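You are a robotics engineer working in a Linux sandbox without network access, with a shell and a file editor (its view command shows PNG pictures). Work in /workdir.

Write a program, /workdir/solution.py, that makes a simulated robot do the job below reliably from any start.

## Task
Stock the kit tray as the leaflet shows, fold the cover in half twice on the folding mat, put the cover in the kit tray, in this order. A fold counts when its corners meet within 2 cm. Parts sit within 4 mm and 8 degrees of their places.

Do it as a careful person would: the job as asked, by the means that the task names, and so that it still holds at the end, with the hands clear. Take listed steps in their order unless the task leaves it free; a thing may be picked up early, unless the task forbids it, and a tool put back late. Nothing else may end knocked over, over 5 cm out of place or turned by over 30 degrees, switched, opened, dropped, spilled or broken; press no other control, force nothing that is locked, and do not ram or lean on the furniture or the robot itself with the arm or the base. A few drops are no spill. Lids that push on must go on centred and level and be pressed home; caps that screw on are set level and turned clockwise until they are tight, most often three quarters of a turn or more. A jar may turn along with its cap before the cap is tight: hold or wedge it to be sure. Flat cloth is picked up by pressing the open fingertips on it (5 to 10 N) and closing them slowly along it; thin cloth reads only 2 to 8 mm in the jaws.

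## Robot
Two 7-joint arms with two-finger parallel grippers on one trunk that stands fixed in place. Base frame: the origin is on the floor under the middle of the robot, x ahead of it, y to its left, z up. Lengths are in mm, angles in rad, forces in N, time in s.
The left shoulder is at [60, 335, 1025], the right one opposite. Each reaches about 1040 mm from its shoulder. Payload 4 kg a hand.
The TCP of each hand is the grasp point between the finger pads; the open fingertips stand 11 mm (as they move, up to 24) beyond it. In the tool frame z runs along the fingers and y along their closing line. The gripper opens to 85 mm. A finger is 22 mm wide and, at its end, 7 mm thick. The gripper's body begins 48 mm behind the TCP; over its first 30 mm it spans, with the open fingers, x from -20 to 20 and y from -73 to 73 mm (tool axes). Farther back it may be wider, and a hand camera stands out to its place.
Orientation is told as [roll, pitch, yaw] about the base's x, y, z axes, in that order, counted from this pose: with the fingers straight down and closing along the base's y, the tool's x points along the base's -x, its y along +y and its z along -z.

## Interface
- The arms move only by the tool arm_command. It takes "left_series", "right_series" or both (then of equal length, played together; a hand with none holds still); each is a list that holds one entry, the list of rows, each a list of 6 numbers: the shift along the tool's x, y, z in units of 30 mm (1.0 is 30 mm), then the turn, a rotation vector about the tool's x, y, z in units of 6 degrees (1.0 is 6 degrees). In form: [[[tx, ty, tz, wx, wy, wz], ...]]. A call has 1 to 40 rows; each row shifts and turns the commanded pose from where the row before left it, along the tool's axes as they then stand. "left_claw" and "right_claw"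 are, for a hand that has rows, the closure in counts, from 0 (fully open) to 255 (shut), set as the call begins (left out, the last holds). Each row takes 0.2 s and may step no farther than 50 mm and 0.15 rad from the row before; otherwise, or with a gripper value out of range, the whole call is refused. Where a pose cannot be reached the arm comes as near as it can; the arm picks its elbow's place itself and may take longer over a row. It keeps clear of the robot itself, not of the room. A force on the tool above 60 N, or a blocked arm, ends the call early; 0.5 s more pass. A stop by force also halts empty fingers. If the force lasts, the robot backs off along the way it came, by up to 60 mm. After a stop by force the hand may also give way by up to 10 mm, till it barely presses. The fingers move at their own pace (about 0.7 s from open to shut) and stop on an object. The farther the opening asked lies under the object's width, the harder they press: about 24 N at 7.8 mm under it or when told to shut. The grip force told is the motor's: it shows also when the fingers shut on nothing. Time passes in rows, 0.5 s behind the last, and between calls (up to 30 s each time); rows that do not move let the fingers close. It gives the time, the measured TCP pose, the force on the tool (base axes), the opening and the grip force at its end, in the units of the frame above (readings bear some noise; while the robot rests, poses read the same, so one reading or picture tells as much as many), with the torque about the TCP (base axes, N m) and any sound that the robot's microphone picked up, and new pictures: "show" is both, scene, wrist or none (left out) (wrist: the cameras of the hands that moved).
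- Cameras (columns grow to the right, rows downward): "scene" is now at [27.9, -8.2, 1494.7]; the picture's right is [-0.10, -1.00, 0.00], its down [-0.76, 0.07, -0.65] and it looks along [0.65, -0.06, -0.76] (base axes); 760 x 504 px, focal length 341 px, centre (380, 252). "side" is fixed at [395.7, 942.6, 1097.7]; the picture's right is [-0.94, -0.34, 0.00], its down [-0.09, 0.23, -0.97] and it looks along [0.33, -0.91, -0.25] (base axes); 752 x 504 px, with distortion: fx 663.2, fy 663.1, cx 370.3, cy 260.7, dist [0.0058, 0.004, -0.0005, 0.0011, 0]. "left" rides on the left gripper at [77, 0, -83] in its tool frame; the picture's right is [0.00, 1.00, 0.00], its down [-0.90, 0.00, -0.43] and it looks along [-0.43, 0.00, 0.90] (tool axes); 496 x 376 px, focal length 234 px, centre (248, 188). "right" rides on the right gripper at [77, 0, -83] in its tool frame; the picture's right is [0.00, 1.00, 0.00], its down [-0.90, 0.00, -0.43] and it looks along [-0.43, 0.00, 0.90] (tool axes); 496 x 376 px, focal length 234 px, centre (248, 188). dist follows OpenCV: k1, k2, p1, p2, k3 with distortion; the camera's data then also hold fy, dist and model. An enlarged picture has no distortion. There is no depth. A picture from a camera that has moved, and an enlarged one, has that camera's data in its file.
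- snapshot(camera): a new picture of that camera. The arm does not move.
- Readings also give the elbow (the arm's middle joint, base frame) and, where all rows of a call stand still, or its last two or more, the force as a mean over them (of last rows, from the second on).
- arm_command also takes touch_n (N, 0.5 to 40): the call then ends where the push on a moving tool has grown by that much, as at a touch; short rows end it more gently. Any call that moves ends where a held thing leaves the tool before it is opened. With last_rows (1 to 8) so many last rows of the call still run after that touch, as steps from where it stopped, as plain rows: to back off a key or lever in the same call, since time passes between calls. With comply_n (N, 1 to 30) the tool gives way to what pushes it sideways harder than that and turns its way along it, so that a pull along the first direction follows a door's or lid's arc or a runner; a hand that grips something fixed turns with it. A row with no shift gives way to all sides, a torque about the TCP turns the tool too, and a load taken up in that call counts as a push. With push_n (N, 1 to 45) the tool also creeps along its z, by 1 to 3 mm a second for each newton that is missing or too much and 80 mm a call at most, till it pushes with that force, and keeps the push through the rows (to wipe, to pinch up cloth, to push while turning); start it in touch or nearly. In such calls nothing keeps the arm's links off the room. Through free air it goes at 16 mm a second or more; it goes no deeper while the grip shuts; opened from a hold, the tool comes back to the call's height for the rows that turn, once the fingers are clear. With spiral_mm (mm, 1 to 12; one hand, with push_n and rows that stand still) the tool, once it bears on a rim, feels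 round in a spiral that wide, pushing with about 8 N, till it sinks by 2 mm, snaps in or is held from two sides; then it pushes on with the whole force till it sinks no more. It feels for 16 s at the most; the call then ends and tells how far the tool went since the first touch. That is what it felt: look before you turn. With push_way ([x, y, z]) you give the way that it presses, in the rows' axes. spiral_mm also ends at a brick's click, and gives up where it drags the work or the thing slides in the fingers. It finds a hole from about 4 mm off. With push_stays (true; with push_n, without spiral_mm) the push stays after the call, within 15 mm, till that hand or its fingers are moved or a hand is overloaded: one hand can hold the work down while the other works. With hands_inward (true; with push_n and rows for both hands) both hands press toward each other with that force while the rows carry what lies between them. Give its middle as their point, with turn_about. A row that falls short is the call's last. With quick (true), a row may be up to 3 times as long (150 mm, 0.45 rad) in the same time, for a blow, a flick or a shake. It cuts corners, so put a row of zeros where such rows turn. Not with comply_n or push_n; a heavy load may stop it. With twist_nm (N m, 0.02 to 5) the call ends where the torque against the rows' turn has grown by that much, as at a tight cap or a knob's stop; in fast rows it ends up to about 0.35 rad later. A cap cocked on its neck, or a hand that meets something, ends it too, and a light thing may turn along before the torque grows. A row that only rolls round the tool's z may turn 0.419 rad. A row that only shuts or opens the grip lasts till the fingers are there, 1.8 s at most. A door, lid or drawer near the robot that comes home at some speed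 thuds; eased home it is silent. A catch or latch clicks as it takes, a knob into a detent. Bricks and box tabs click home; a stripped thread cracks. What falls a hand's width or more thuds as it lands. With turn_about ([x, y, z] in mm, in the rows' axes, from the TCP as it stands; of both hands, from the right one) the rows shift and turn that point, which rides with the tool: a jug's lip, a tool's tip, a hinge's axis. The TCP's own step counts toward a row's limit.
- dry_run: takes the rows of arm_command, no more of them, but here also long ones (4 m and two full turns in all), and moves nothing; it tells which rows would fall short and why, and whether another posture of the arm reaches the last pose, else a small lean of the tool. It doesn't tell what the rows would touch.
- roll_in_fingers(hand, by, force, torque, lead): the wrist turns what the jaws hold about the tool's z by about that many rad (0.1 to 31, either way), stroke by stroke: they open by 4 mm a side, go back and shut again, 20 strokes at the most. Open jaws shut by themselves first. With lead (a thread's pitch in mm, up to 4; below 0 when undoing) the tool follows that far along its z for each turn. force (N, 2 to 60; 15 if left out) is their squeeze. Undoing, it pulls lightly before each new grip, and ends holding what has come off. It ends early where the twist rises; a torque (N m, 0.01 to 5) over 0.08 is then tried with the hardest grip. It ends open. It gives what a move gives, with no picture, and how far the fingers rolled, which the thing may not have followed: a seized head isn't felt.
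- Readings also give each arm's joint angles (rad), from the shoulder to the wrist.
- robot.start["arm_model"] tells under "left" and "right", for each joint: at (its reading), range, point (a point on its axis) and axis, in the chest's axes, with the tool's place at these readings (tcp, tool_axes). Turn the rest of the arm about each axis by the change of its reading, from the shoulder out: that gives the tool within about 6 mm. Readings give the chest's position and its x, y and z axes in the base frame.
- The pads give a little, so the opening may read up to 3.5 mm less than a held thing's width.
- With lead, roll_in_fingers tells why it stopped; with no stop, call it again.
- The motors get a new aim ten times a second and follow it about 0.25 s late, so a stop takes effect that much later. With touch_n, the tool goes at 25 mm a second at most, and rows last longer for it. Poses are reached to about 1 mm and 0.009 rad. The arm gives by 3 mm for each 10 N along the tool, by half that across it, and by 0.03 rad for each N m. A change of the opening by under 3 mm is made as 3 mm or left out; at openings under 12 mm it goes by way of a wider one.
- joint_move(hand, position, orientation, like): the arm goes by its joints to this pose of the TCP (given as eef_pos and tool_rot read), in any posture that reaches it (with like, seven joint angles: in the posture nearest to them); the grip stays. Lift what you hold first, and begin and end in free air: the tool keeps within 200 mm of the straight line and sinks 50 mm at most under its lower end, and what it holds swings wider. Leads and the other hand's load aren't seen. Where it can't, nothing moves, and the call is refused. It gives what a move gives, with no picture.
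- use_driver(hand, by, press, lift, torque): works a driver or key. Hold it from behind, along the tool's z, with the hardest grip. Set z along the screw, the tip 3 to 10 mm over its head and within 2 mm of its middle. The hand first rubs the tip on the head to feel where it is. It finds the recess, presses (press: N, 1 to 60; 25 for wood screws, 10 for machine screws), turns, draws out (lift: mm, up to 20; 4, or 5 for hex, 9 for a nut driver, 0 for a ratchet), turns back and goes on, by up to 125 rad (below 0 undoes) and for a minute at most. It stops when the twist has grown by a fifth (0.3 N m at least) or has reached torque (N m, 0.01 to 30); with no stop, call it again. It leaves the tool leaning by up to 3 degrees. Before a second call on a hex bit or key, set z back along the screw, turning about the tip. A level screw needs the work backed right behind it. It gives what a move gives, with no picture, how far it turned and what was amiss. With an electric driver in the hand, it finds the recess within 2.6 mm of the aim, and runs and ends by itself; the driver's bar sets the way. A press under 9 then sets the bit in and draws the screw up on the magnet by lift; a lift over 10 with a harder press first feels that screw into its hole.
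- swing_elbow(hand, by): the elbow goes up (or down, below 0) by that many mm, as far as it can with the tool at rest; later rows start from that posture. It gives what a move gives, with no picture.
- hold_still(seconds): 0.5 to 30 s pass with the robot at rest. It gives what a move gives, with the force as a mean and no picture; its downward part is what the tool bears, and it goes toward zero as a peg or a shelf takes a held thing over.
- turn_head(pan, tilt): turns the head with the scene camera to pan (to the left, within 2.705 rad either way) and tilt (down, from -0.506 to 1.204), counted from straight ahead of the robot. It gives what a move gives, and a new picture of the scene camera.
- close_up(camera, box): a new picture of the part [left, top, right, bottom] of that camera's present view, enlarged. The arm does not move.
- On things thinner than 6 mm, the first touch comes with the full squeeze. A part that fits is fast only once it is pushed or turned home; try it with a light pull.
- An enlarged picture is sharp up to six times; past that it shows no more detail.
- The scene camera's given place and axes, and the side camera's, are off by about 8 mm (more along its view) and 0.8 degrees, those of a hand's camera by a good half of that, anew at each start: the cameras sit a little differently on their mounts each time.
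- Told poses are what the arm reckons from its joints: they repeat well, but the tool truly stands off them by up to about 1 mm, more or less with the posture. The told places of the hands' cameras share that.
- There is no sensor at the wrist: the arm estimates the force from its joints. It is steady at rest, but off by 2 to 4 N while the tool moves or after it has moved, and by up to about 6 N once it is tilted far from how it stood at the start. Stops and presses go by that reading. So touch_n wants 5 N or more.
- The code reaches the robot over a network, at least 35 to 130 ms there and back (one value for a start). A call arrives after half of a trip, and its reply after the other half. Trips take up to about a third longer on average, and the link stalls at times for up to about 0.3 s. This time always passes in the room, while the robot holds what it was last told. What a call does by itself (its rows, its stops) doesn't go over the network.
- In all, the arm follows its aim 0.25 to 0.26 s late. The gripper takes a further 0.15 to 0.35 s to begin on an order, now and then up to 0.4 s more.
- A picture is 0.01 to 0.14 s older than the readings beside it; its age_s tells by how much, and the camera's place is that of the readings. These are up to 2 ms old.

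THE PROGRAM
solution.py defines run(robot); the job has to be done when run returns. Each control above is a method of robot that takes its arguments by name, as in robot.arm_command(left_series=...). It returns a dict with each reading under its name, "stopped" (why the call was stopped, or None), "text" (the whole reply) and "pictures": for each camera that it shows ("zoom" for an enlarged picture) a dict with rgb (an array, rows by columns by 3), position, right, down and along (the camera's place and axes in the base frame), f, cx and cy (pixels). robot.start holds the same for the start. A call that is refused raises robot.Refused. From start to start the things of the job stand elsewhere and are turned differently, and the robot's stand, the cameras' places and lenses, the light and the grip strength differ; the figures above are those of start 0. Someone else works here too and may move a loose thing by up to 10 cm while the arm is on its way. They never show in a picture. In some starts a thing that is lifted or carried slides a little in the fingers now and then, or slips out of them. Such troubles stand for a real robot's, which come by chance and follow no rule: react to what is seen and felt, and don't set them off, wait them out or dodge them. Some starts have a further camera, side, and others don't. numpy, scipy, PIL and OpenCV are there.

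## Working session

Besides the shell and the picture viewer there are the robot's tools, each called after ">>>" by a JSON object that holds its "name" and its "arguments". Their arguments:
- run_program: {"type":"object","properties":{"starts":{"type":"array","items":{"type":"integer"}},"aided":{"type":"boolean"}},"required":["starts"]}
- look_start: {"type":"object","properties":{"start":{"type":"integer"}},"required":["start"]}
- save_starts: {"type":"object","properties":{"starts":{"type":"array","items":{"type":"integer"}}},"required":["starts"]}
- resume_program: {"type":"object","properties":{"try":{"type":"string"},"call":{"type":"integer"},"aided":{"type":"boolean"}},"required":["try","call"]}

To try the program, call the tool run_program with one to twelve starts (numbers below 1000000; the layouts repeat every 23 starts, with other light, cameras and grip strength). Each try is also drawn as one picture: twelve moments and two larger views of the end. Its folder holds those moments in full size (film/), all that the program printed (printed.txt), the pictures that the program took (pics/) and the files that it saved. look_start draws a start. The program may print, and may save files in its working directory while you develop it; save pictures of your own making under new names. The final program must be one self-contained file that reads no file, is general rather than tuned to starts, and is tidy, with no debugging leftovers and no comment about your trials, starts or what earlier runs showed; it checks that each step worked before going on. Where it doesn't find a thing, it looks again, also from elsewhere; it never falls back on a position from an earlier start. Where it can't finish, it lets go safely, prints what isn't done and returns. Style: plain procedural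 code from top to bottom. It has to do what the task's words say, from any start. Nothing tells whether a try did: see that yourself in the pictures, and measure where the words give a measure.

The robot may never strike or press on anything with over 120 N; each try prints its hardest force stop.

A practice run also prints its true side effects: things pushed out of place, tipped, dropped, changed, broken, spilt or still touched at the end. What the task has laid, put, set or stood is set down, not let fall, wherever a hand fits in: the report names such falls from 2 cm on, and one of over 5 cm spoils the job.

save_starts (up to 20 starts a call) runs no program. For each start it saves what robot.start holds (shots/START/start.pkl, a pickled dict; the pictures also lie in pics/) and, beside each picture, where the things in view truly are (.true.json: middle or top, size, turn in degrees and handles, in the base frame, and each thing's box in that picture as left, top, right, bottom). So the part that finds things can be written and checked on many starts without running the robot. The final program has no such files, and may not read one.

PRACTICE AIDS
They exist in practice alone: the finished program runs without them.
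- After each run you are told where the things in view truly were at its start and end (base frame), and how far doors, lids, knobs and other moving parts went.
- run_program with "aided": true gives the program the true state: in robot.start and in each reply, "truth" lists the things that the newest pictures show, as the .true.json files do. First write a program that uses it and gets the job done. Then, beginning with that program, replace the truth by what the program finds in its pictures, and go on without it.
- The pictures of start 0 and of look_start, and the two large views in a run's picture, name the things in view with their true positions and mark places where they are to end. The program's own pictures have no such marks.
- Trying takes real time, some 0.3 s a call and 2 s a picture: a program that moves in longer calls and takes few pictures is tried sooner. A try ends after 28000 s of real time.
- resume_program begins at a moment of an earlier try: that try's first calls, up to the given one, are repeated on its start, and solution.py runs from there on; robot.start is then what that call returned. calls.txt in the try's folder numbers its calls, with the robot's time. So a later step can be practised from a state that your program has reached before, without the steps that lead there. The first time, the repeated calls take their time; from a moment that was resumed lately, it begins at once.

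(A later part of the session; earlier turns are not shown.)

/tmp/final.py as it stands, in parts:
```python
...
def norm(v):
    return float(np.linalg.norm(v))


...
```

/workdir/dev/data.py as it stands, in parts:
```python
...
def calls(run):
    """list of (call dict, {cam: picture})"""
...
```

```bash
cd /workdir; grep -v "^      cover" runs/055_start164/log.txt | cut -c1-200 | sed -n '/^#138 /,$p' | grep -v "close" | grep -v "^stray" | grep -A9 "^fallen reel" | head -60; echo; for f in runs/0[45]*/log.txt; do grep -B1 "^fallen reel (array" $f | grep -A1 "^stray" | grep -v "^--" | cut -c1-220 | sed "s|^|$(echo $f | cut -c6-17) |"; done
```

```text
fallen reel (array([ 632.78, -479.93,  754.78]), array([0., 0., 1.])) [([799.0, -138.0, 752.0], 143.0, 0), ([660.0, -385.0, 756.0], -140.0, 0)]
rescue plan (np.float64(15.628169300867642), (array([ 632.78, -479.93,  761.98,   -3.93,   -0.  ,    0.  ]), 59.0, 50.0, np.float64(0.0))) 4.362856447476361
#168 213.1 arm_c 10 right_claw=78 |r [631.7, -480.1, 831.4] r[0.0, -0.0, 2.35] F[0.6, -0.6, 1.5] w59.0 e-478
#169 216.5 arm_c 9 touch_n=7 |r [633.6, -480.6, 762.9] r[0.0, -0.0, 2.35] F[1.5, 0.9, 3.3] w59.0 e-483
#170 218.4 arm_c 4 right_claw=255 |r [633.1, -479.8, 766.0] r[-0.0, 0.0, 2.39] F[-1.6, 0.5, 7.2] w40.3 e-484
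#171 221.8 arm_c 13 |r [554.4, -475.6, 780.3] r[-0.0, -0.0, 2.6] F[0.0, -0.9, -2.9] w27.7 e-495
#172 223.1 arm_c 8 touch_n=6 |r [554.2, -476.2, 776.3] r[-0.01, -0.0, 2.6] F[0.8, 0.5, -0.2] w27.7 e-497
   ! stopped in row 4 (right hand): the force on the tool changed by as much as was asked; the commanded pose now lies on the row's line, as far along as the tool got
#173 224.7 arm_c 3 right_claw=142 |r [554.4, -476.0, 776.3] r[0.0, -0.0, 2.59] F[0.1, -0.4, 2.1] w38.2 e-493
#174 226.2 arm_c 4 |r [554.0, -475.5, 911.6] r[0.0, -0.0, 2.59] F[0.2, 0.2, 0.3] w38.2 e-472
--
fallen reel None [([799.0, -138.0, 752.0], 143.0, 0), ([606.0, -387.0, 756.0], -152.0, 0)]
#211 272.8 arm_c 12 right_claw=0 |r [430.2, -466.0, 1041.9] r[0.01, 0.3, 2.94] F[0.3, 0.5, 0.4] w85.0 e-414
#213 274.6 arm_c 6 right_claw=0 |r [459.2, -319.7, 1042.9] r[-0.0, 0.3, 2.94] F[1.4, -2.5, 2.6] w85.0 e-392
#215 276.7 arm_c 7 right_claw=0 |r [493.3, -153.1, 1040.7] r[-0.0, 0.3, 2.94] F[0.5, -2.0, 0.2] w85.0 e-375
#217 278.9 arm_c 8 right_claw=0 |r [602.8, -349.2, 1042.7] r[0.0, 0.3, 2.94] F[0.6, 0.0, 1.8] w85.0 e-463
fallen fit 3 [1.84 4.91]
== reel -36.0 25.0 6
#219 282.3 arm_c 2 |r [602.7, -348.8, 1042.8] r[0.0, 0.3, 2.94] F[0.7, 0.1, 2.0] w85.0 e-462
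#220 283.3 arm_c 2 |r [602.7, -348.8, 1042.8] r[0.0, 0.3, 2.94] F[0.8, 0.2, 2.1] w85.0 e-462
#221 285.4 arm_c 7 right_claw=0 |r [430.5, -467.0, 1041.0] r[0.0, 0.3, 2.95] F[1.5, 1.2, 1.2] w85.0 e-445

047_start66/ stray [ 649.65 -351.    775.4 ] 0.94 [[5.1, 5.9], [5.3, 5.5], [3.2, 3.7], [5.2, 6.2]]
047_start66/ fallen reel (array([ 649.65, -351.  ,  762.9 ]), array([0., 0., 1.])) [([703.0, -215.0, 769.0], 103.0, 90), ([649.0, -343.0, 756.0], 85.0, 0)]
047_start68/ stray [ 688.84 -427.52  767.01] 1.28 [[6.9, 6.0], None, [3.2, 4.2], [7.0, 5.7]]
047_start68/ fallen reel (array([ 688.84, -427.52,  754.51]), array([0., 0., 1.])) [([745.0, -274.0, 769.0], 139.0, 90), ([652.0, -392.0, 756.0], -19.0, 0)]
047_start68/ stray [ 652.84 -245.68  807.01] 1.05 [None, [6.7, 6.6], None, [6.0, 6.3]]
047_start68/ fallen reel (array([ 652.84, -245.68,  794.51]), array([0., 0., 1.])) [([745.0, -274.0, 769.0], 139.0, 90), ([652.0, -392.0, 756.0], -19.0, 0)]
047_start68/ stray [ 735.51 -285.75  771.01] 2.6 [[5.3, 5.6], None, [5.9, 6.0], None]
047_start68/ fallen reel (array([ 735.51, -285.75,  758.51]), array([0., 0., 1.])) [([744.0, -275.0, 769.0], 140.0, 90), ([651.0, -393.0, 756.0], -19.0, 0)]
047_start68/ stray [ 677.58 -379.65  767.01] 1.97 [[6.1, 7.2], None, None, [6.0, 7.0]]
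047_start68/ fallen reel (array([ 677.58, -379.65,  754.51]), array([0., 0., 1.])) [([744.0, -290.0, 769.0], 164.0, 90), ([651.0, -393.0, 756.0], -19.0, 0)]
047_start68/ stray [ 628.52 -442.44  767.01] 0.83 [[6.9, 5.3], None, [7.0, 5.6], None]
047_start68/ fallen reel (array([ 628.52, -442.44,  754.51]), array([0., 0., 1.])) [([743.0, -290.0, 769.0], 164.0, 90), ([648.0, -395.0, 756.0], -48.0, 0)]
047_start70/ stray [ 663.33 -420.57  775.28] 2.27 [None, None, [6.4, 6.8], [4.5, 6.0]]
047_start70/ fallen reel (array([ 663.33, -420.57,  762.78]), array([0., 0., 1.])) [([560.0, -214.0, 752.0], -111.0, 0), ([650.0, -416.0, 769.0], 62.0, 90)]
047_start70/ stray [ 711.56 -530.42  767.28] 0.81 [[5.4, 5.6], [5.7, 5.1], None, None]
047_start70/ fallen reel (array([ 711.56, -530.42,  754.78]), array([0., 0., 1.])) [([554.0, -442.0, 752.0], -126.0, 0), ([654.0, -419.0, 769.0], 45.0, 90)]
055_start164 stray [ 634.61 -481.9   767.28] 1.14 [[6.0, 5.7], [7.3, 5.5], [6.8, 5.7], [6.9, 5.4]]
055_start164 fallen reel (array([ 634.61, -481.9 ,  754.78]), array([0., 0., 1.])) [([799.0, -138.0, 752.0], 143.0, 0), ([660.0, -385.0, 756.0], -140.0, 0)]
055_start164 stray [ 632.78 -479.93  767.28] 1.12 [[6.9, 5.6], [7.1, 5.5], None, [7.0, 5.5]]
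055_start164 fallen reel (array([ 632.78, -479.93,  754.78]), array([0., 0., 1.])) [([799.0, -138.0, 752.0], 143.0, 0), ([660.0, -385.0, 756.0], -140.0, 0)]
```

```bash
cd /workdir/dev; cat > t_moved.py <<'E'
import json,glob,numpy as np
for run in sorted(glob.glob('/workdir/runs/0*')):
    try: C=[json.loads(l) for l in open(run+'/calls.jsonl')]
    except Exception: continue
    if run[14:17] in('045','047'): continue
    first=[];tray=None;seen=[]
    for c in C:
        for t in c.get('truth') or []:
            if t['name']=='kit tray' and 'centre' in t and tray is None: tray=np.array(t['centre'])
            if t['name'].split()[-1] in('spool','coil','reel','box') and 'centre' in t:
                p=np.array(t['centre'])
                if c['n']<=14:
                    if not any(np.linalg.norm(p-q)<5 for _,q in first): first.append((t['name'],p))
                elif tray is not None and not t.get('tilt') and abs(p[2]-{'spool':773,'coil':752,'reel':752,'box':762}[t['name'].split()[-1]])<3 and not any(np.linalg.norm(p-q)<12 for _,q in first+seen) and max(abs(p[0]-tray[0])-160,abs(p[1]-tray[1])-145)>0:
                    seen.append((t['name'],p)); q=min((q for n,q in first if n==t['name']),key=lambda q:np.linalg.norm(q-p),default=p)
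                    print(run[14:],c['n'],t['name'],'from',(q-tray)[:2],'to',(p-tray)[:2])
E
python t_moved.py | head -70
```

```text
008_start0 20 thread spool from [-231.   -5.] to [-237.  -72.]
008_start21 23 thread spool from [-171. -286.] to [ -91. -252.]
008_start6 36 webbing coil from [-213.  -45.] to [-249.   24.]
009_start17 94 piping reel from [-287.  148.] to [-234.  141.]
009_start6 22 thread spool from [-207.   68.] to [-227.    6.]
009_start6 54 thread spool from [-207.   68.] to [-230.   46.]
009_start6 192 tack box from [-163. -274.] to [-226. -145.]
011_start7 124 piping reel from [-48. 246.] to [-147.  237.]
032_start10 21 thread spool from [-138.  208.] to [-54. 238.]
032_start16 121 tack box from [-208. -230.] to [-191. -173.]
032_start20 38 webbing coil from [-231.  197.] to [-216.  138.]
032_start20 42 webbing coil from [-231.  197.] to [-210.  114.]
036_start26 58 piping reel from [-237.  107.] to [-217.  193.]
036_start26 142 tack box from [-143. -266.] to [-225. -159.]
036_start29 59 piping reel from [-214.  146.] to [-170.  227.]
036_start29 141 tack box from [-163. -274.] to [-226. -160.]
036_start30 68 piping reel from [-219.  108.] to [-203.   88.]
036_start30 107 webbing coil from [-229. -271.] to [-228. -228.]
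036_start34 58 piping reel from [-190.  201.] to [-243.  242.]
036_start47 58 piping reel from [-218.  184.] to [-131.  222.]
038_start39 172 piping reel from [-26. 236.] to [-49. 224.]
038_start39 174 piping reel from [-26. 236.] to [-59. 204.]
038_start39 191 piping reel from [-26. 236.] to [-81. 183.]
050_start95 133 tack box from [-143. -266.] to [-225. -161.]
050_start96 20 thread spool from [-211.  -28.] to [-213.   56.]
050_start98 135 tack box from [-163. -274.] to [-226. -160.]
051_start101 43 webbing coil from [-240.  -50.] to [-246. -118.]
051_start106 20 thread spool from [-214.  247.] to [-180.  175.]
051_start107 63 piping reel from [-174.  199.] to [-118.  193.]
051_start111 20 thread spool from [-246.   -8.] to [-234.  -36.]
051_start111 150 tack box from [-147. -257.] to [-224. -161.]
053_start128 97 webbing coil from [-90. 261.] to [-136.  230.]
053_start133 118 piping reel from [-142.  202.] to [-160.  206.]
053_start133 187 tack box from [-195. -221.] to [-201. -100.]
053_start134 92 webbing coil from [-229.  225.] to [-213.  192.]
053_start134 179 tack box from [-147. -257.] to [-224. -158.]
053_start136 112 piping reel from [-244.   27.] to [-227.  -46.]
054_start154 156 piping reel from [-26. 236.] to [-27. 221.]
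055_start164 98 piping reel from [-63. 204.] to [ 21. 210.]
055_start165 120 tack box from [-181. -255.] to [-143. -194.]
055_start167 128 tack box from [-163. -274.] to [-225. -160.]
055_start169 98 piping reel from [-108.  219.] to [-23. 251.]
```

```bash
cd /workdir; ls; ls dev; wc -l dev/*.py; cat dev/mkd.sh; cat dev/fin.py
```

```text
__pycache__
dev
pics
runs
shots
solution.py
start0
view
BA007.pkl
E007.pkl
allenv.py
base0.py
base1.py
box.pkl
cam.py
cl.sh
cloth.py
cloth_032.py
cloth_old.py
cloth_v13.py
corner.py
data.py
dbg.py
exp10.py
exp11.py
exp12.py
exp13.py
exp14.py
exp15.py
exp2.py
exp3.py
exp4.py
exp5.py
exp6.py
exp7.py
exp8.py
exp9.py
exp_common.py
fin.py
fold.py
fold_032.py
fold_047.py
fold_050.py
fold_054.py
fold_v13.py
fold_v14.py
head.py
kin.py
lg.sh
main.py
mk.sh
mkd.sh
mkr.py
motion.py
names.py
rescue.py
sheet.py
sl.sh
sp.sh
stock.py
survey.py
t_acc.py
t_acc2.py
t_along.py
t_asym.py
t_ba.py
t_box.py
t_box2.py
t_cal.py
t_coarse.py
t_col.py
t_corn.py
t_corner.py
t_crop.py
t_edge.py
t_face.py
t_face2.py
t_fing.py
t_flat.py
t_fold.py
t_fold1.py
t_fold2.py
t_fold3.py
t_gap.py
t_hang2.py
t_hang3.py
t_laid.py
t_lead.py
t_mesh.py
t_mock.py
t_moved.py
t_peg.py
t_pick.py
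t_pinch.py
t_pinch2.py
t_plan.py
t_red.py
t_resc.py
t_resc2.py
t_resc3.py
t_resc4.py
t_seq.py
t_shear.py
t_sheet.py
t_side.py
t_skew.py
t_spr.py
t_stage.py
t_strip.py
t_strip2.py
t_tips.py
t_tray.py
t_view.py
t_view2.py
vision.py
x1.py
x10.py
x11.py
x12.py
x13.py
x14.py
x15.py
x15b.py
x16.py
x17.py
x18.py
x19.py
x2.py
x20.py
x21.py
x22.py
x3.py
x4.py
x5.py
x6.py
x7.py
x8.py
x9.py
xc.py
     5 dev/allenv.py
    41 dev/base0.py
    98 dev/base1.py
    15 dev/cam.py
   405 dev/cloth.py
   333 dev/cloth_032.py
   373 dev/cloth_old.py
   362 dev/cloth_v13.py
    31 dev/corner.py
    19 dev/data.py
    62 dev/dbg.py
    29 dev/exp10.py
    45 dev/exp11.py
    26 dev/exp12.py
    26 dev/exp13.py
    69 dev/exp14.py
    28 dev/exp15.py
    44 dev/exp2.py
    24 dev/exp3.py
    11 dev/exp4.py
    25 dev/exp5.py
    26 dev/exp6.py
    30 dev/exp7.py
    23 dev/exp8.py
    30 dev/exp9.py
    57 dev/exp_common.py
     8 dev/fin.py
   337 dev/fold.py
   200 dev/fold_032.py
   260 dev/fold_047.py
   262 dev/fold_050.py
   349 dev/fold_054.py
   311 dev/fold_v13.py
   338 dev/fold_v14.py
    43 dev/head.py
    19 dev/kin.py
    25 dev/main.py
    22 dev/mkr.py
   185 dev/motion.py
    17 dev/names.py
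   233 dev/rescue.py
    18 dev/sheet.py
   238 dev/stock.py
    72 dev/survey.py
    25 dev/t_acc.py
    28 dev/t_acc2.py
    31 dev/t_along.py
    23 dev/t_asym.py
    24 dev/t_ba.py
    18 dev/t_box.py
    18 dev/t_box2.py
    23 dev/t_cal.py
    19 dev/t_coarse.py
    18 dev/t_col.py
    24 dev/t_corn.py
    16 dev/t_corner.py
    13 dev/t_crop.py
    12 dev/t_edge.py
     9 dev/t_face.py
    26 dev/t_face2.py
    17 dev/t_fing.py
    41 dev/t_flat.py
    22 dev/t_fold.py
    24 dev/t_fold1.py
    18 dev/t_fold2.py
    18 dev/t_fold3.py
    21 dev/t_gap.py
    21 dev/t_hang2.py
    34 dev/t_hang3.py
    28 dev/t_laid.py
    21 dev/t_lead.py
    12 dev/t_mesh.py
    35 dev/t_mock.py
    16 dev/t_moved.py
    27 dev/t_peg.py
    14 dev/t_pick.py
    25 dev/t_pinch.py
    20 dev/t_pinch2.py
    20 dev/t_plan.py
    16 dev/t_red.py
    14 dev/t_resc.py
    26 dev/t_resc2.py
    27 dev/t_resc3.py
    31 dev/t_resc4.py
    18 dev/t_seq.py
    23 dev/t_shear.py
    11 dev/t_sheet.py
    11 dev/t_side.py
     9 dev/t_skew.py
    10 dev/t_spr.py
    25 dev/t_stage.py
    17 dev/t_strip.py
    20 dev/t_strip2.py
    14 dev/t_tips.py
    11 dev/t_tray.py
    28 dev/t_view.py
    15 dev/t_view2.py
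   342 dev/vision.py
    44 dev/x1.py
    68 dev/x10.py
    71 dev/x11.py
    53 dev/x12.py
    77 dev/x13.py
    54 dev/x14.py
   115 dev/x15.py
    36 dev/x15b.py
    88 dev/x16.py
     6 dev/x17.py
    42 dev/x18.py
    49 dev/x19.py
    40 dev/x2.py
     9 dev/x20.py
    31 dev/x21.py
    12 dev/x22.py
    30 dev/x3.py
    58 dev/x4.py
    46 dev/x5.py
    46 dev/x6.py
    46 dev/x7.py
    63 dev/x8.py
    63 dev/x9.py
    45 dev/xc.py
  7795 total
#!/bin/bash
cd /workdir; dev/mk.sh dev/head.py dev/motion.py dev/dbg.py dev/vision.py dev/survey.py dev/stock.py dev/rescue.py dev/cloth.py dev/fold.py ${1:-dev/main.py}; python dev/names.py solution.py | grep -v "unused local"
# builds the final program (no logging) into the given file
import re,sys
parts='head.py motion.py vision.py survey.py stock.py rescue.py cloth.py fold.py main.py'.split()
out=[]
for l in ''.join(open('/workdir/dev/'+p).read() for p in parts).split('\n'):
    if re.match(r'\s*(LOG\(|TAG\(|C\(robot|DELTA\(|MARK\(|SHOW\(|robot = Spy)',l): continue
    out.append(l)
open(sys.argv[1],'w').write('\n'.join(out))
```

```bash
cd /workdir/dev; cat head.py motion.py survey.py
```

```text
"""Stock the kit tray, spread the cover, fold it twice and lay it in the tray.

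Lengths are in mm, angles in rad. A hand pose is [x, y, z, yaw, lean_x, lean_y], where the lean
points the way in which the fingers tip out of the vertical. A frame on the table is [x, y, yaw].
"""
from itertools import product

import cv2
import numpy as np
from scipy.ndimage import minimum_filter1d
from scipy.optimize import least_squares
from scipy.spatial.transform import Rotation

UP = np.array([0.0, 0.0, 1.0])
HAND_DOWN = np.diag([-1.0, 1.0, -1.0])
SHOULDER = {"left": np.array([60.0, 335.0, 1025.0]), "right": np.array([60.0, -335.0, 1025.0])}
UPPER_ARM, FOREARM, WRIST_TO_TCP = 421.0, 314.4, 309.5
HAND_CAMERA = np.array([77.0, 0.0, -83.0])
EASY_JOINTS = [0.0, 0.25, 0.0, 1.75, 0.0, 1.15, 0.0]
WORKSPACE = (300, -950), (1350, 800)
HANDS, CAMERAS = ("left", "right"), ("left", "right", "scene")

MAT_SIZE, MAT_TOP = np.array([420.0, 500.0]), 2.0
TRAY_SIZE, TRAY_RIM, TRAY_FLOOR = np.array([320.0, 290.0]), 27.2, 4.0
BAY, PEG_ROW, PEG_TOP, HOLE = 40.0, -118.0, 49.5, 6.0
BAY_SIZE, BOX_LENGTH = np.array([232.0, 282.0]), 70.0
# The tray's walls, ribs and pegs in its own frame: centre x and y, half sizes, height over the table.
TRAY_BLOCKS = np.array([(x, 0, 2, 145, TRAY_RIM) for x in (-158, -78, 158)] + [(0, y, 160, 2, TRAY_RIM) for y in (-143, 143)]
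                       + [(PEG_ROW, y, 38, 1.5, 18) for y in (-126, -90)] + [(PEG_ROW, y, 4, 4, PEG_TOP) for y in (108, 36, -36)])
# Width across the jaws, height, and height of the fingertips over the part's foot when it is held.
PARTS = {"spool": (37.0, 66.0, 36.0), "coil": (50.0, 24.0, 9.0), "reel": (50.0, 25.0, 9.0), "box": (30.0, 45.0, 24.0)}
# The leaflet's steps: part, its place along the row of pegs, and its foot's height over the tray's floor.
KIT = [("spool", 108.0, 0.0), ("coil", 36.0, 0.0), ("reel", -36.0, 0.0),
       ("coil", 36.0, 24.0), ("reel", -36.0, 25.0), ("box", -108.0, 0.0)]
COVER_SIZE = np.array([348.0, 414.0])
# How far the jaws open to pinch cloth from above and to clamp it from the side, and the hand's lean for the clamp.
PINCH, CLAMP, CLAMP_LEAN = 36.0, 56.0, 1.2
# How far apart the cover's corners may be seen to lie, in each go at folding it, for the work to go on.
FOLD_LIMITS = 17, 18, 20, 30
CHANCE = np.random.default_rng(1)

now = {}
room = {}


def vec(*values):
    return np.array(values, float)


def norm(v):
    return float(np.linalg.norm(v))


def unit(v):
    return np.asarray(v, float) / max(norm(v), 1e-9)


def heading(angle):
    return vec(np.cos(angle), np.sin(angle))


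def bearing(v):
    return float(np.arctan2(v[1], v[0]))


def wrap(angle, period=2 * np.pi):
    return (angle + period / 2) % period - period / 2


def turn(rotvec):
    return cv2.Rodrigues(np.array(rotvec, float))[0]


def axes(pose):
    return turn([pose[5], -pose[4], 0]) @ turn([0, 0, pose[3]]) @ HAND_DOWN


def home_yaw(hand):
    return np.pi if hand == "left" else -np.pi


def measured(hand):
    return (np.array(now[hand + "_eef_pos"], float),
            Rotation.from_euler("xyz", now[hand + "_tool_rot"]).as_matrix() @ HAND_DOWN)


def here(hand):
    place, frame = measured(hand)
    lean = unit(frame[:2, 2]) * np.arccos(np.clip(-frame[2, 2], -1, 1))
    upright = turn([-lean[1], lean[0], 0]) @ frame
    last = now.get(hand + "_yaw", home_yaw(hand) - np.sign(home_yaw(hand)) * now[hand + "_joint angles"][6])
    return np.r_[place, last + wrap(bearing(-upright[:, 0]) - last), lean]


def opening(hand):
    return now[hand + "_gripper_width"]


def tip_length(width):
    return np.sqrt(57.7 ** 2 - (width / 2 - 5.2) ** 2) - 33.0


def counts(width):
    return int(np.clip(round(255 * (1 - width / 85.0)), 0, 255))


def yaw_for(hand, closing):
    return home_yaw(hand) + wrap(closing - np.pi / 2 - home_yaw(hand), np.pi)


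def forearm_way(hand, wrist):
    span, along = norm(wrist - SHOULDER[hand]), unit(wrist - SHOULDER[hand])
    at_wrist = np.arccos(np.clip((span ** 2 + FOREARM ** 2 - UPPER_ARM ** 2) / (2 * span * FOREARM), -1, 1))
    return np.cos(at_wrist) * along - np.sin(at_wrist) * unit(UP - along[2] * along)


def within_reach(hand, pose):
    fingers = axes(pose)[:, 2]
    wrist = pose[:3] - WRIST_TO_TCP * fingers
    return 300 < norm(wrist - SHOULDER[hand]) < 722 and forearm_way(hand, wrist) @ fingers > np.cos(1.8)


def reaching(hand, place, yaw, way=None, least=0.0, most=1.4, tip=0.0):
    """The least leaning pose that brings the point this far beyond the TCP to the place, or None."""
    outward = unit((place - SHOULDER[hand])[:2])
    way = outward if way is None else way * np.copysign(1, way @ outward)
    for lean in np.arange(least, most, 0.02):
        pose = np.r_[place, yaw, lean * way]
        pose[:3] -= tip * axes(pose)[:, 2]
        if within_reach(hand, pose):
            return pose
    return None


def arm_frames(hand, joints):
    model = room["arm_model"][hand]
    frame, shift, points, lines = np.eye(3), np.array(now["chest position"], float), [], []
    for point, axis, change in zip(np.array(model["point"]), model["axis"], joints - np.array(model["at"])):
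        points.append(frame @ point + shift)
        lines.append(frame @ axis)
        step = turn(unit(axis) * change)
        shift, frame = shift + frame @ (point - step @ point), frame @ step
    return frame @ model["tcp"] + shift, frame @ np.transpose(model["tool_axes"]), np.array(points), np.array(lines)


def follow(hand, joints, pose):
    for _ in range(3):
        place, frame, points, lines = arm_frames(hand, joints)
        error = np.r_[(pose[:3] - place) / 1000, Rotation.from_matrix(axes(pose) @ frame.T).as_rotvec()]
        jacobian = np.r_[np.cross(lines, place - points).T / 1000, lines.T]
        joints = joints + jacobian.T @ np.linalg.solve(jacobian @ jacobian.T + 1e-4 * np.eye(6), error)
    return joints


def elbow_sag(hand, joints):
    points = arm_frames(hand, joints)[2]
    along = unit(points[5] - points[1])
    elbow = points[3] - points[1]
    elbow -= (elbow @ along) * along
    return (unit(UP - along[2] * along) * norm(elbow) - elbow)[2], points[3]


def rows_before_elbow_strays(hand, path, raised):
    joints = np.array(now[hand + "_joint angles"], float)
    most = max(110, raised * (elbow_sag(hand, joints)[0] + 70))
    for done, pose in enumerate(path):
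        joints = follow(hand, joints, pose)
        sag, elbow = elbow_sag(hand, joints)
        if sag > most or (sag > 8 and elbow[1] < room["wall"] + 120):
            return done
    return len(path)


def note(reply):
    now.update(reply)
    now.update({hand + "_yaw": here(hand)[3] for hand in HANDS})
    return reply


def rows_along(start, path):
    place, frame, rows = start[:3], axes(start), []
    for pose in path:
        spin = Rotation.from_matrix(frame.T @ axes(pose)).as_rotvec()
        rows.append(np.r_[frame.T @ (pose[:3] - place) / 30, np.degrees(spin) / 6].tolist())
        place, frame = pose[:3], axes(pose)
    return rows


def move(robot, goals, step=42.0, rest=0, grip=None, **options):
    goals = {hand: np.atleast_2d(poses) for hand, poses in goals.items()}
    paths = {hand: [here(hand)] for hand in goals}
    for leg in range(max(len(poses) for poses in goals.values())):
        changes = {hand: poses[min(leg, len(poses) - 1)] - paths[hand][-1] for hand, poses in goals.items()}
        count = 1 + int(max(max(norm(c[:3]) / step, (abs(c[3]) + norm(c[4:])) / 0.135) for c in changes.values()))
        for hand, change in changes.items():
            paths[hand] += list(paths[hand][-1] + np.outer(np.arange(1, count + 1) / count, change))
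    paths = {hand: path[1:] + [path[-1]] * rest for hand, path in paths.items()}
    options.update({hand + "_claw": counts(width) for hand, width in (grip or {}).items()})
    raised = False
    while True:
        clear = {hand: rows_before_elbow_strays(hand, path[:40], raised) for hand, path in paths.items()}
        left = len(next(iter(paths.values())))
        count = min(clear.values())
        if not raised and count < min(left, 40):
            for hand in paths:
                if clear[hand] < min(left, 40) and elbow_sag(hand, now[hand + "_joint angles"])[0] > 3:
                    note(robot.swing_elbow(hand=hand, by=300))
            raised = True
            continue
        count = max(min([count] + [sum(abs(pose[3] - here(hand)[3]) < 2.9 for pose in path) for hand, path in paths.items()]), 1)
        series = {hand + "_series": [rows_along(here(hand), path[:count])] for hand, path in paths.items()}
        if note(robot.arm_command(**series, **options))["stopped"]:
            return False
        if any(norm(here(hand)[:3] - path[count - 1][:3]) > 15 or abs(here(hand)[3] - path[count - 1][3]) > 0.15
               for hand, path in paths.items()):
            return False
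        if count == left:
            return True
        paths, raised = {hand: path[count:] for hand, path in paths.items()}, False


def stay(robot, hands, rows, grip=None, **options):
    options.update({hand + "_claw": counts(width) for hand, width in (grip or {}).items()})
    return note(robot.arm_command(**{hand + "_series": [[[0.0] * 6] * rows] for hand in hands}, **options))


def shifted(pose, x=0.0, y=0.0, z=0.0):
    return pose + vec(x, y, z, 0, 0, 0)


def over_tray(x, y, z, yaw, lean=0.0):
    """A pose of the right hand given in the tray's frame, leaning towards its camera's side."""
    yaw += room["tray"][2]
    return np.r_[local_to_base(room["tray"], (x, y)), room["table"] + z, yaw, -lean * heading(yaw)]


def parked(hand):
    return vec(430, 600 if hand == "left" else -300, room["table"] + 260, home_yaw(hand), 0, 0)


def face_head(robot, place):
    pan = bearing(place[:2] - vec(30, 0))
    return note(robot.turn_head(pan=pan, tilt=0.83))["pictures"]["scene"]


def find_mat_and_tray(shots):
    pictures = [developed(camera, picture) for camera, picture in shots]
    table = table_level(pictures)
    mat = find_rectangle(pictures, MAT_SIZE, table)
    tray = None if mat is None else find_rectangle(pictures, TRAY_SIZE, table + 15, mat)
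    if tray is not None:
        room.update(mat=mat, tray=tray, table=table)
    return tray is not None


def survey(robot):
    """Look at the table from several sides, calibrate the cameras on it and list the loose parts."""
    shots = [(camera, robot.start["pictures"][camera]) for camera in CAMERAS]
    sides = [0, 500, -500]
    while not find_mat_and_tray(shots):
        if not sides:
            raise RuntimeError("the folding mat and the kit tray were not found")
        shots.append(("scene", face_head(robot, vec(720, sides.pop(0)))))
    room["wall"] = room["tray"][1] - 300
    room["scene"] = face_head(robot, room["mat"][:2] - vec(0, 120))
    mat, table, shots = room["mat"], room["table"], []
    lefts = [reaching("left", vec(mat[0] + x, mat[1] + y, table + z), yaw, least=lean) for x, y, z, yaw, lean in
             ((-70, 150, 280, 1.6, 0), (-130, 120, 290, 3.1, 0.35), (-150, 200, 170, 3.1, 0.2), (-70, 0, 280, 4.6, 0))]
    rights = [over_tray(*pose) for pose in ((-200, 110, 300, -1.57), (-265, -150, 300, -3.14, 0.3), (-200, 0, 170, -3.14, 0.25),
                                            (-200, -50, 290, -4.6), (-265, 150, 300, -3.14, 0.3))]
    for left, right in zip(lefts + [None], rights):
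        move(robot, {"left": parked("left") if left is None else left, "right": right}, rest=2, grip={"left": 85, "right": 85})
        shots += [(hand, robot.snapshot(camera=hand)["pictures"][hand]) for hand in ("right", "left")[:1 + (left is not None)]]
    shots.append(("scene", robot.snapshot(camera="scene")["pictures"]["scene"]))
    find_mat_and_tray(shots)
    balance_colours(shots)
    calibrate(shots, (36, 24, 14))
    views = [developed(camera, picture) for camera, picture in shots if camera == "right"]
    if calibrate(shots, (9, 9), find_parts(views)) > 0.6:
        raise RuntimeError("the cameras could not be calibrated on the mat and the tray")
    views = [developed(camera, picture) for camera, picture in shots if camera == "right"]
    room.update(wall=right_edge(views), parts=find_parts(views))


def look_again(robot, height=300):
    """Find the tray and the loose parts anew, from four places above them."""
    views = []
    for x, y in ((-275, -150), (-275, 0), (-275, 170), (-130, 0)):
        pose = over_tray(x, y, height, -np.pi, 0.3)
        pose[1] = max(pose[1], room["wall"] + 150)
        move(robot, {"right": pose}, rest=2, grip={"right": 85})
        views.append(snap(robot, "right"))
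    level = room["table"] + TRAY_RIM
    for tray in (room["tray"], find_rectangle(views, TRAY_SIZE, level, room["mat"])):
        tray = None if tray is None else fit_rim(views, tray, TRAY_SIZE, level, True)
        if tray is not None:
            room["tray"] = tray
            break
    room["parts"] = find_parts(views)
    return views
```

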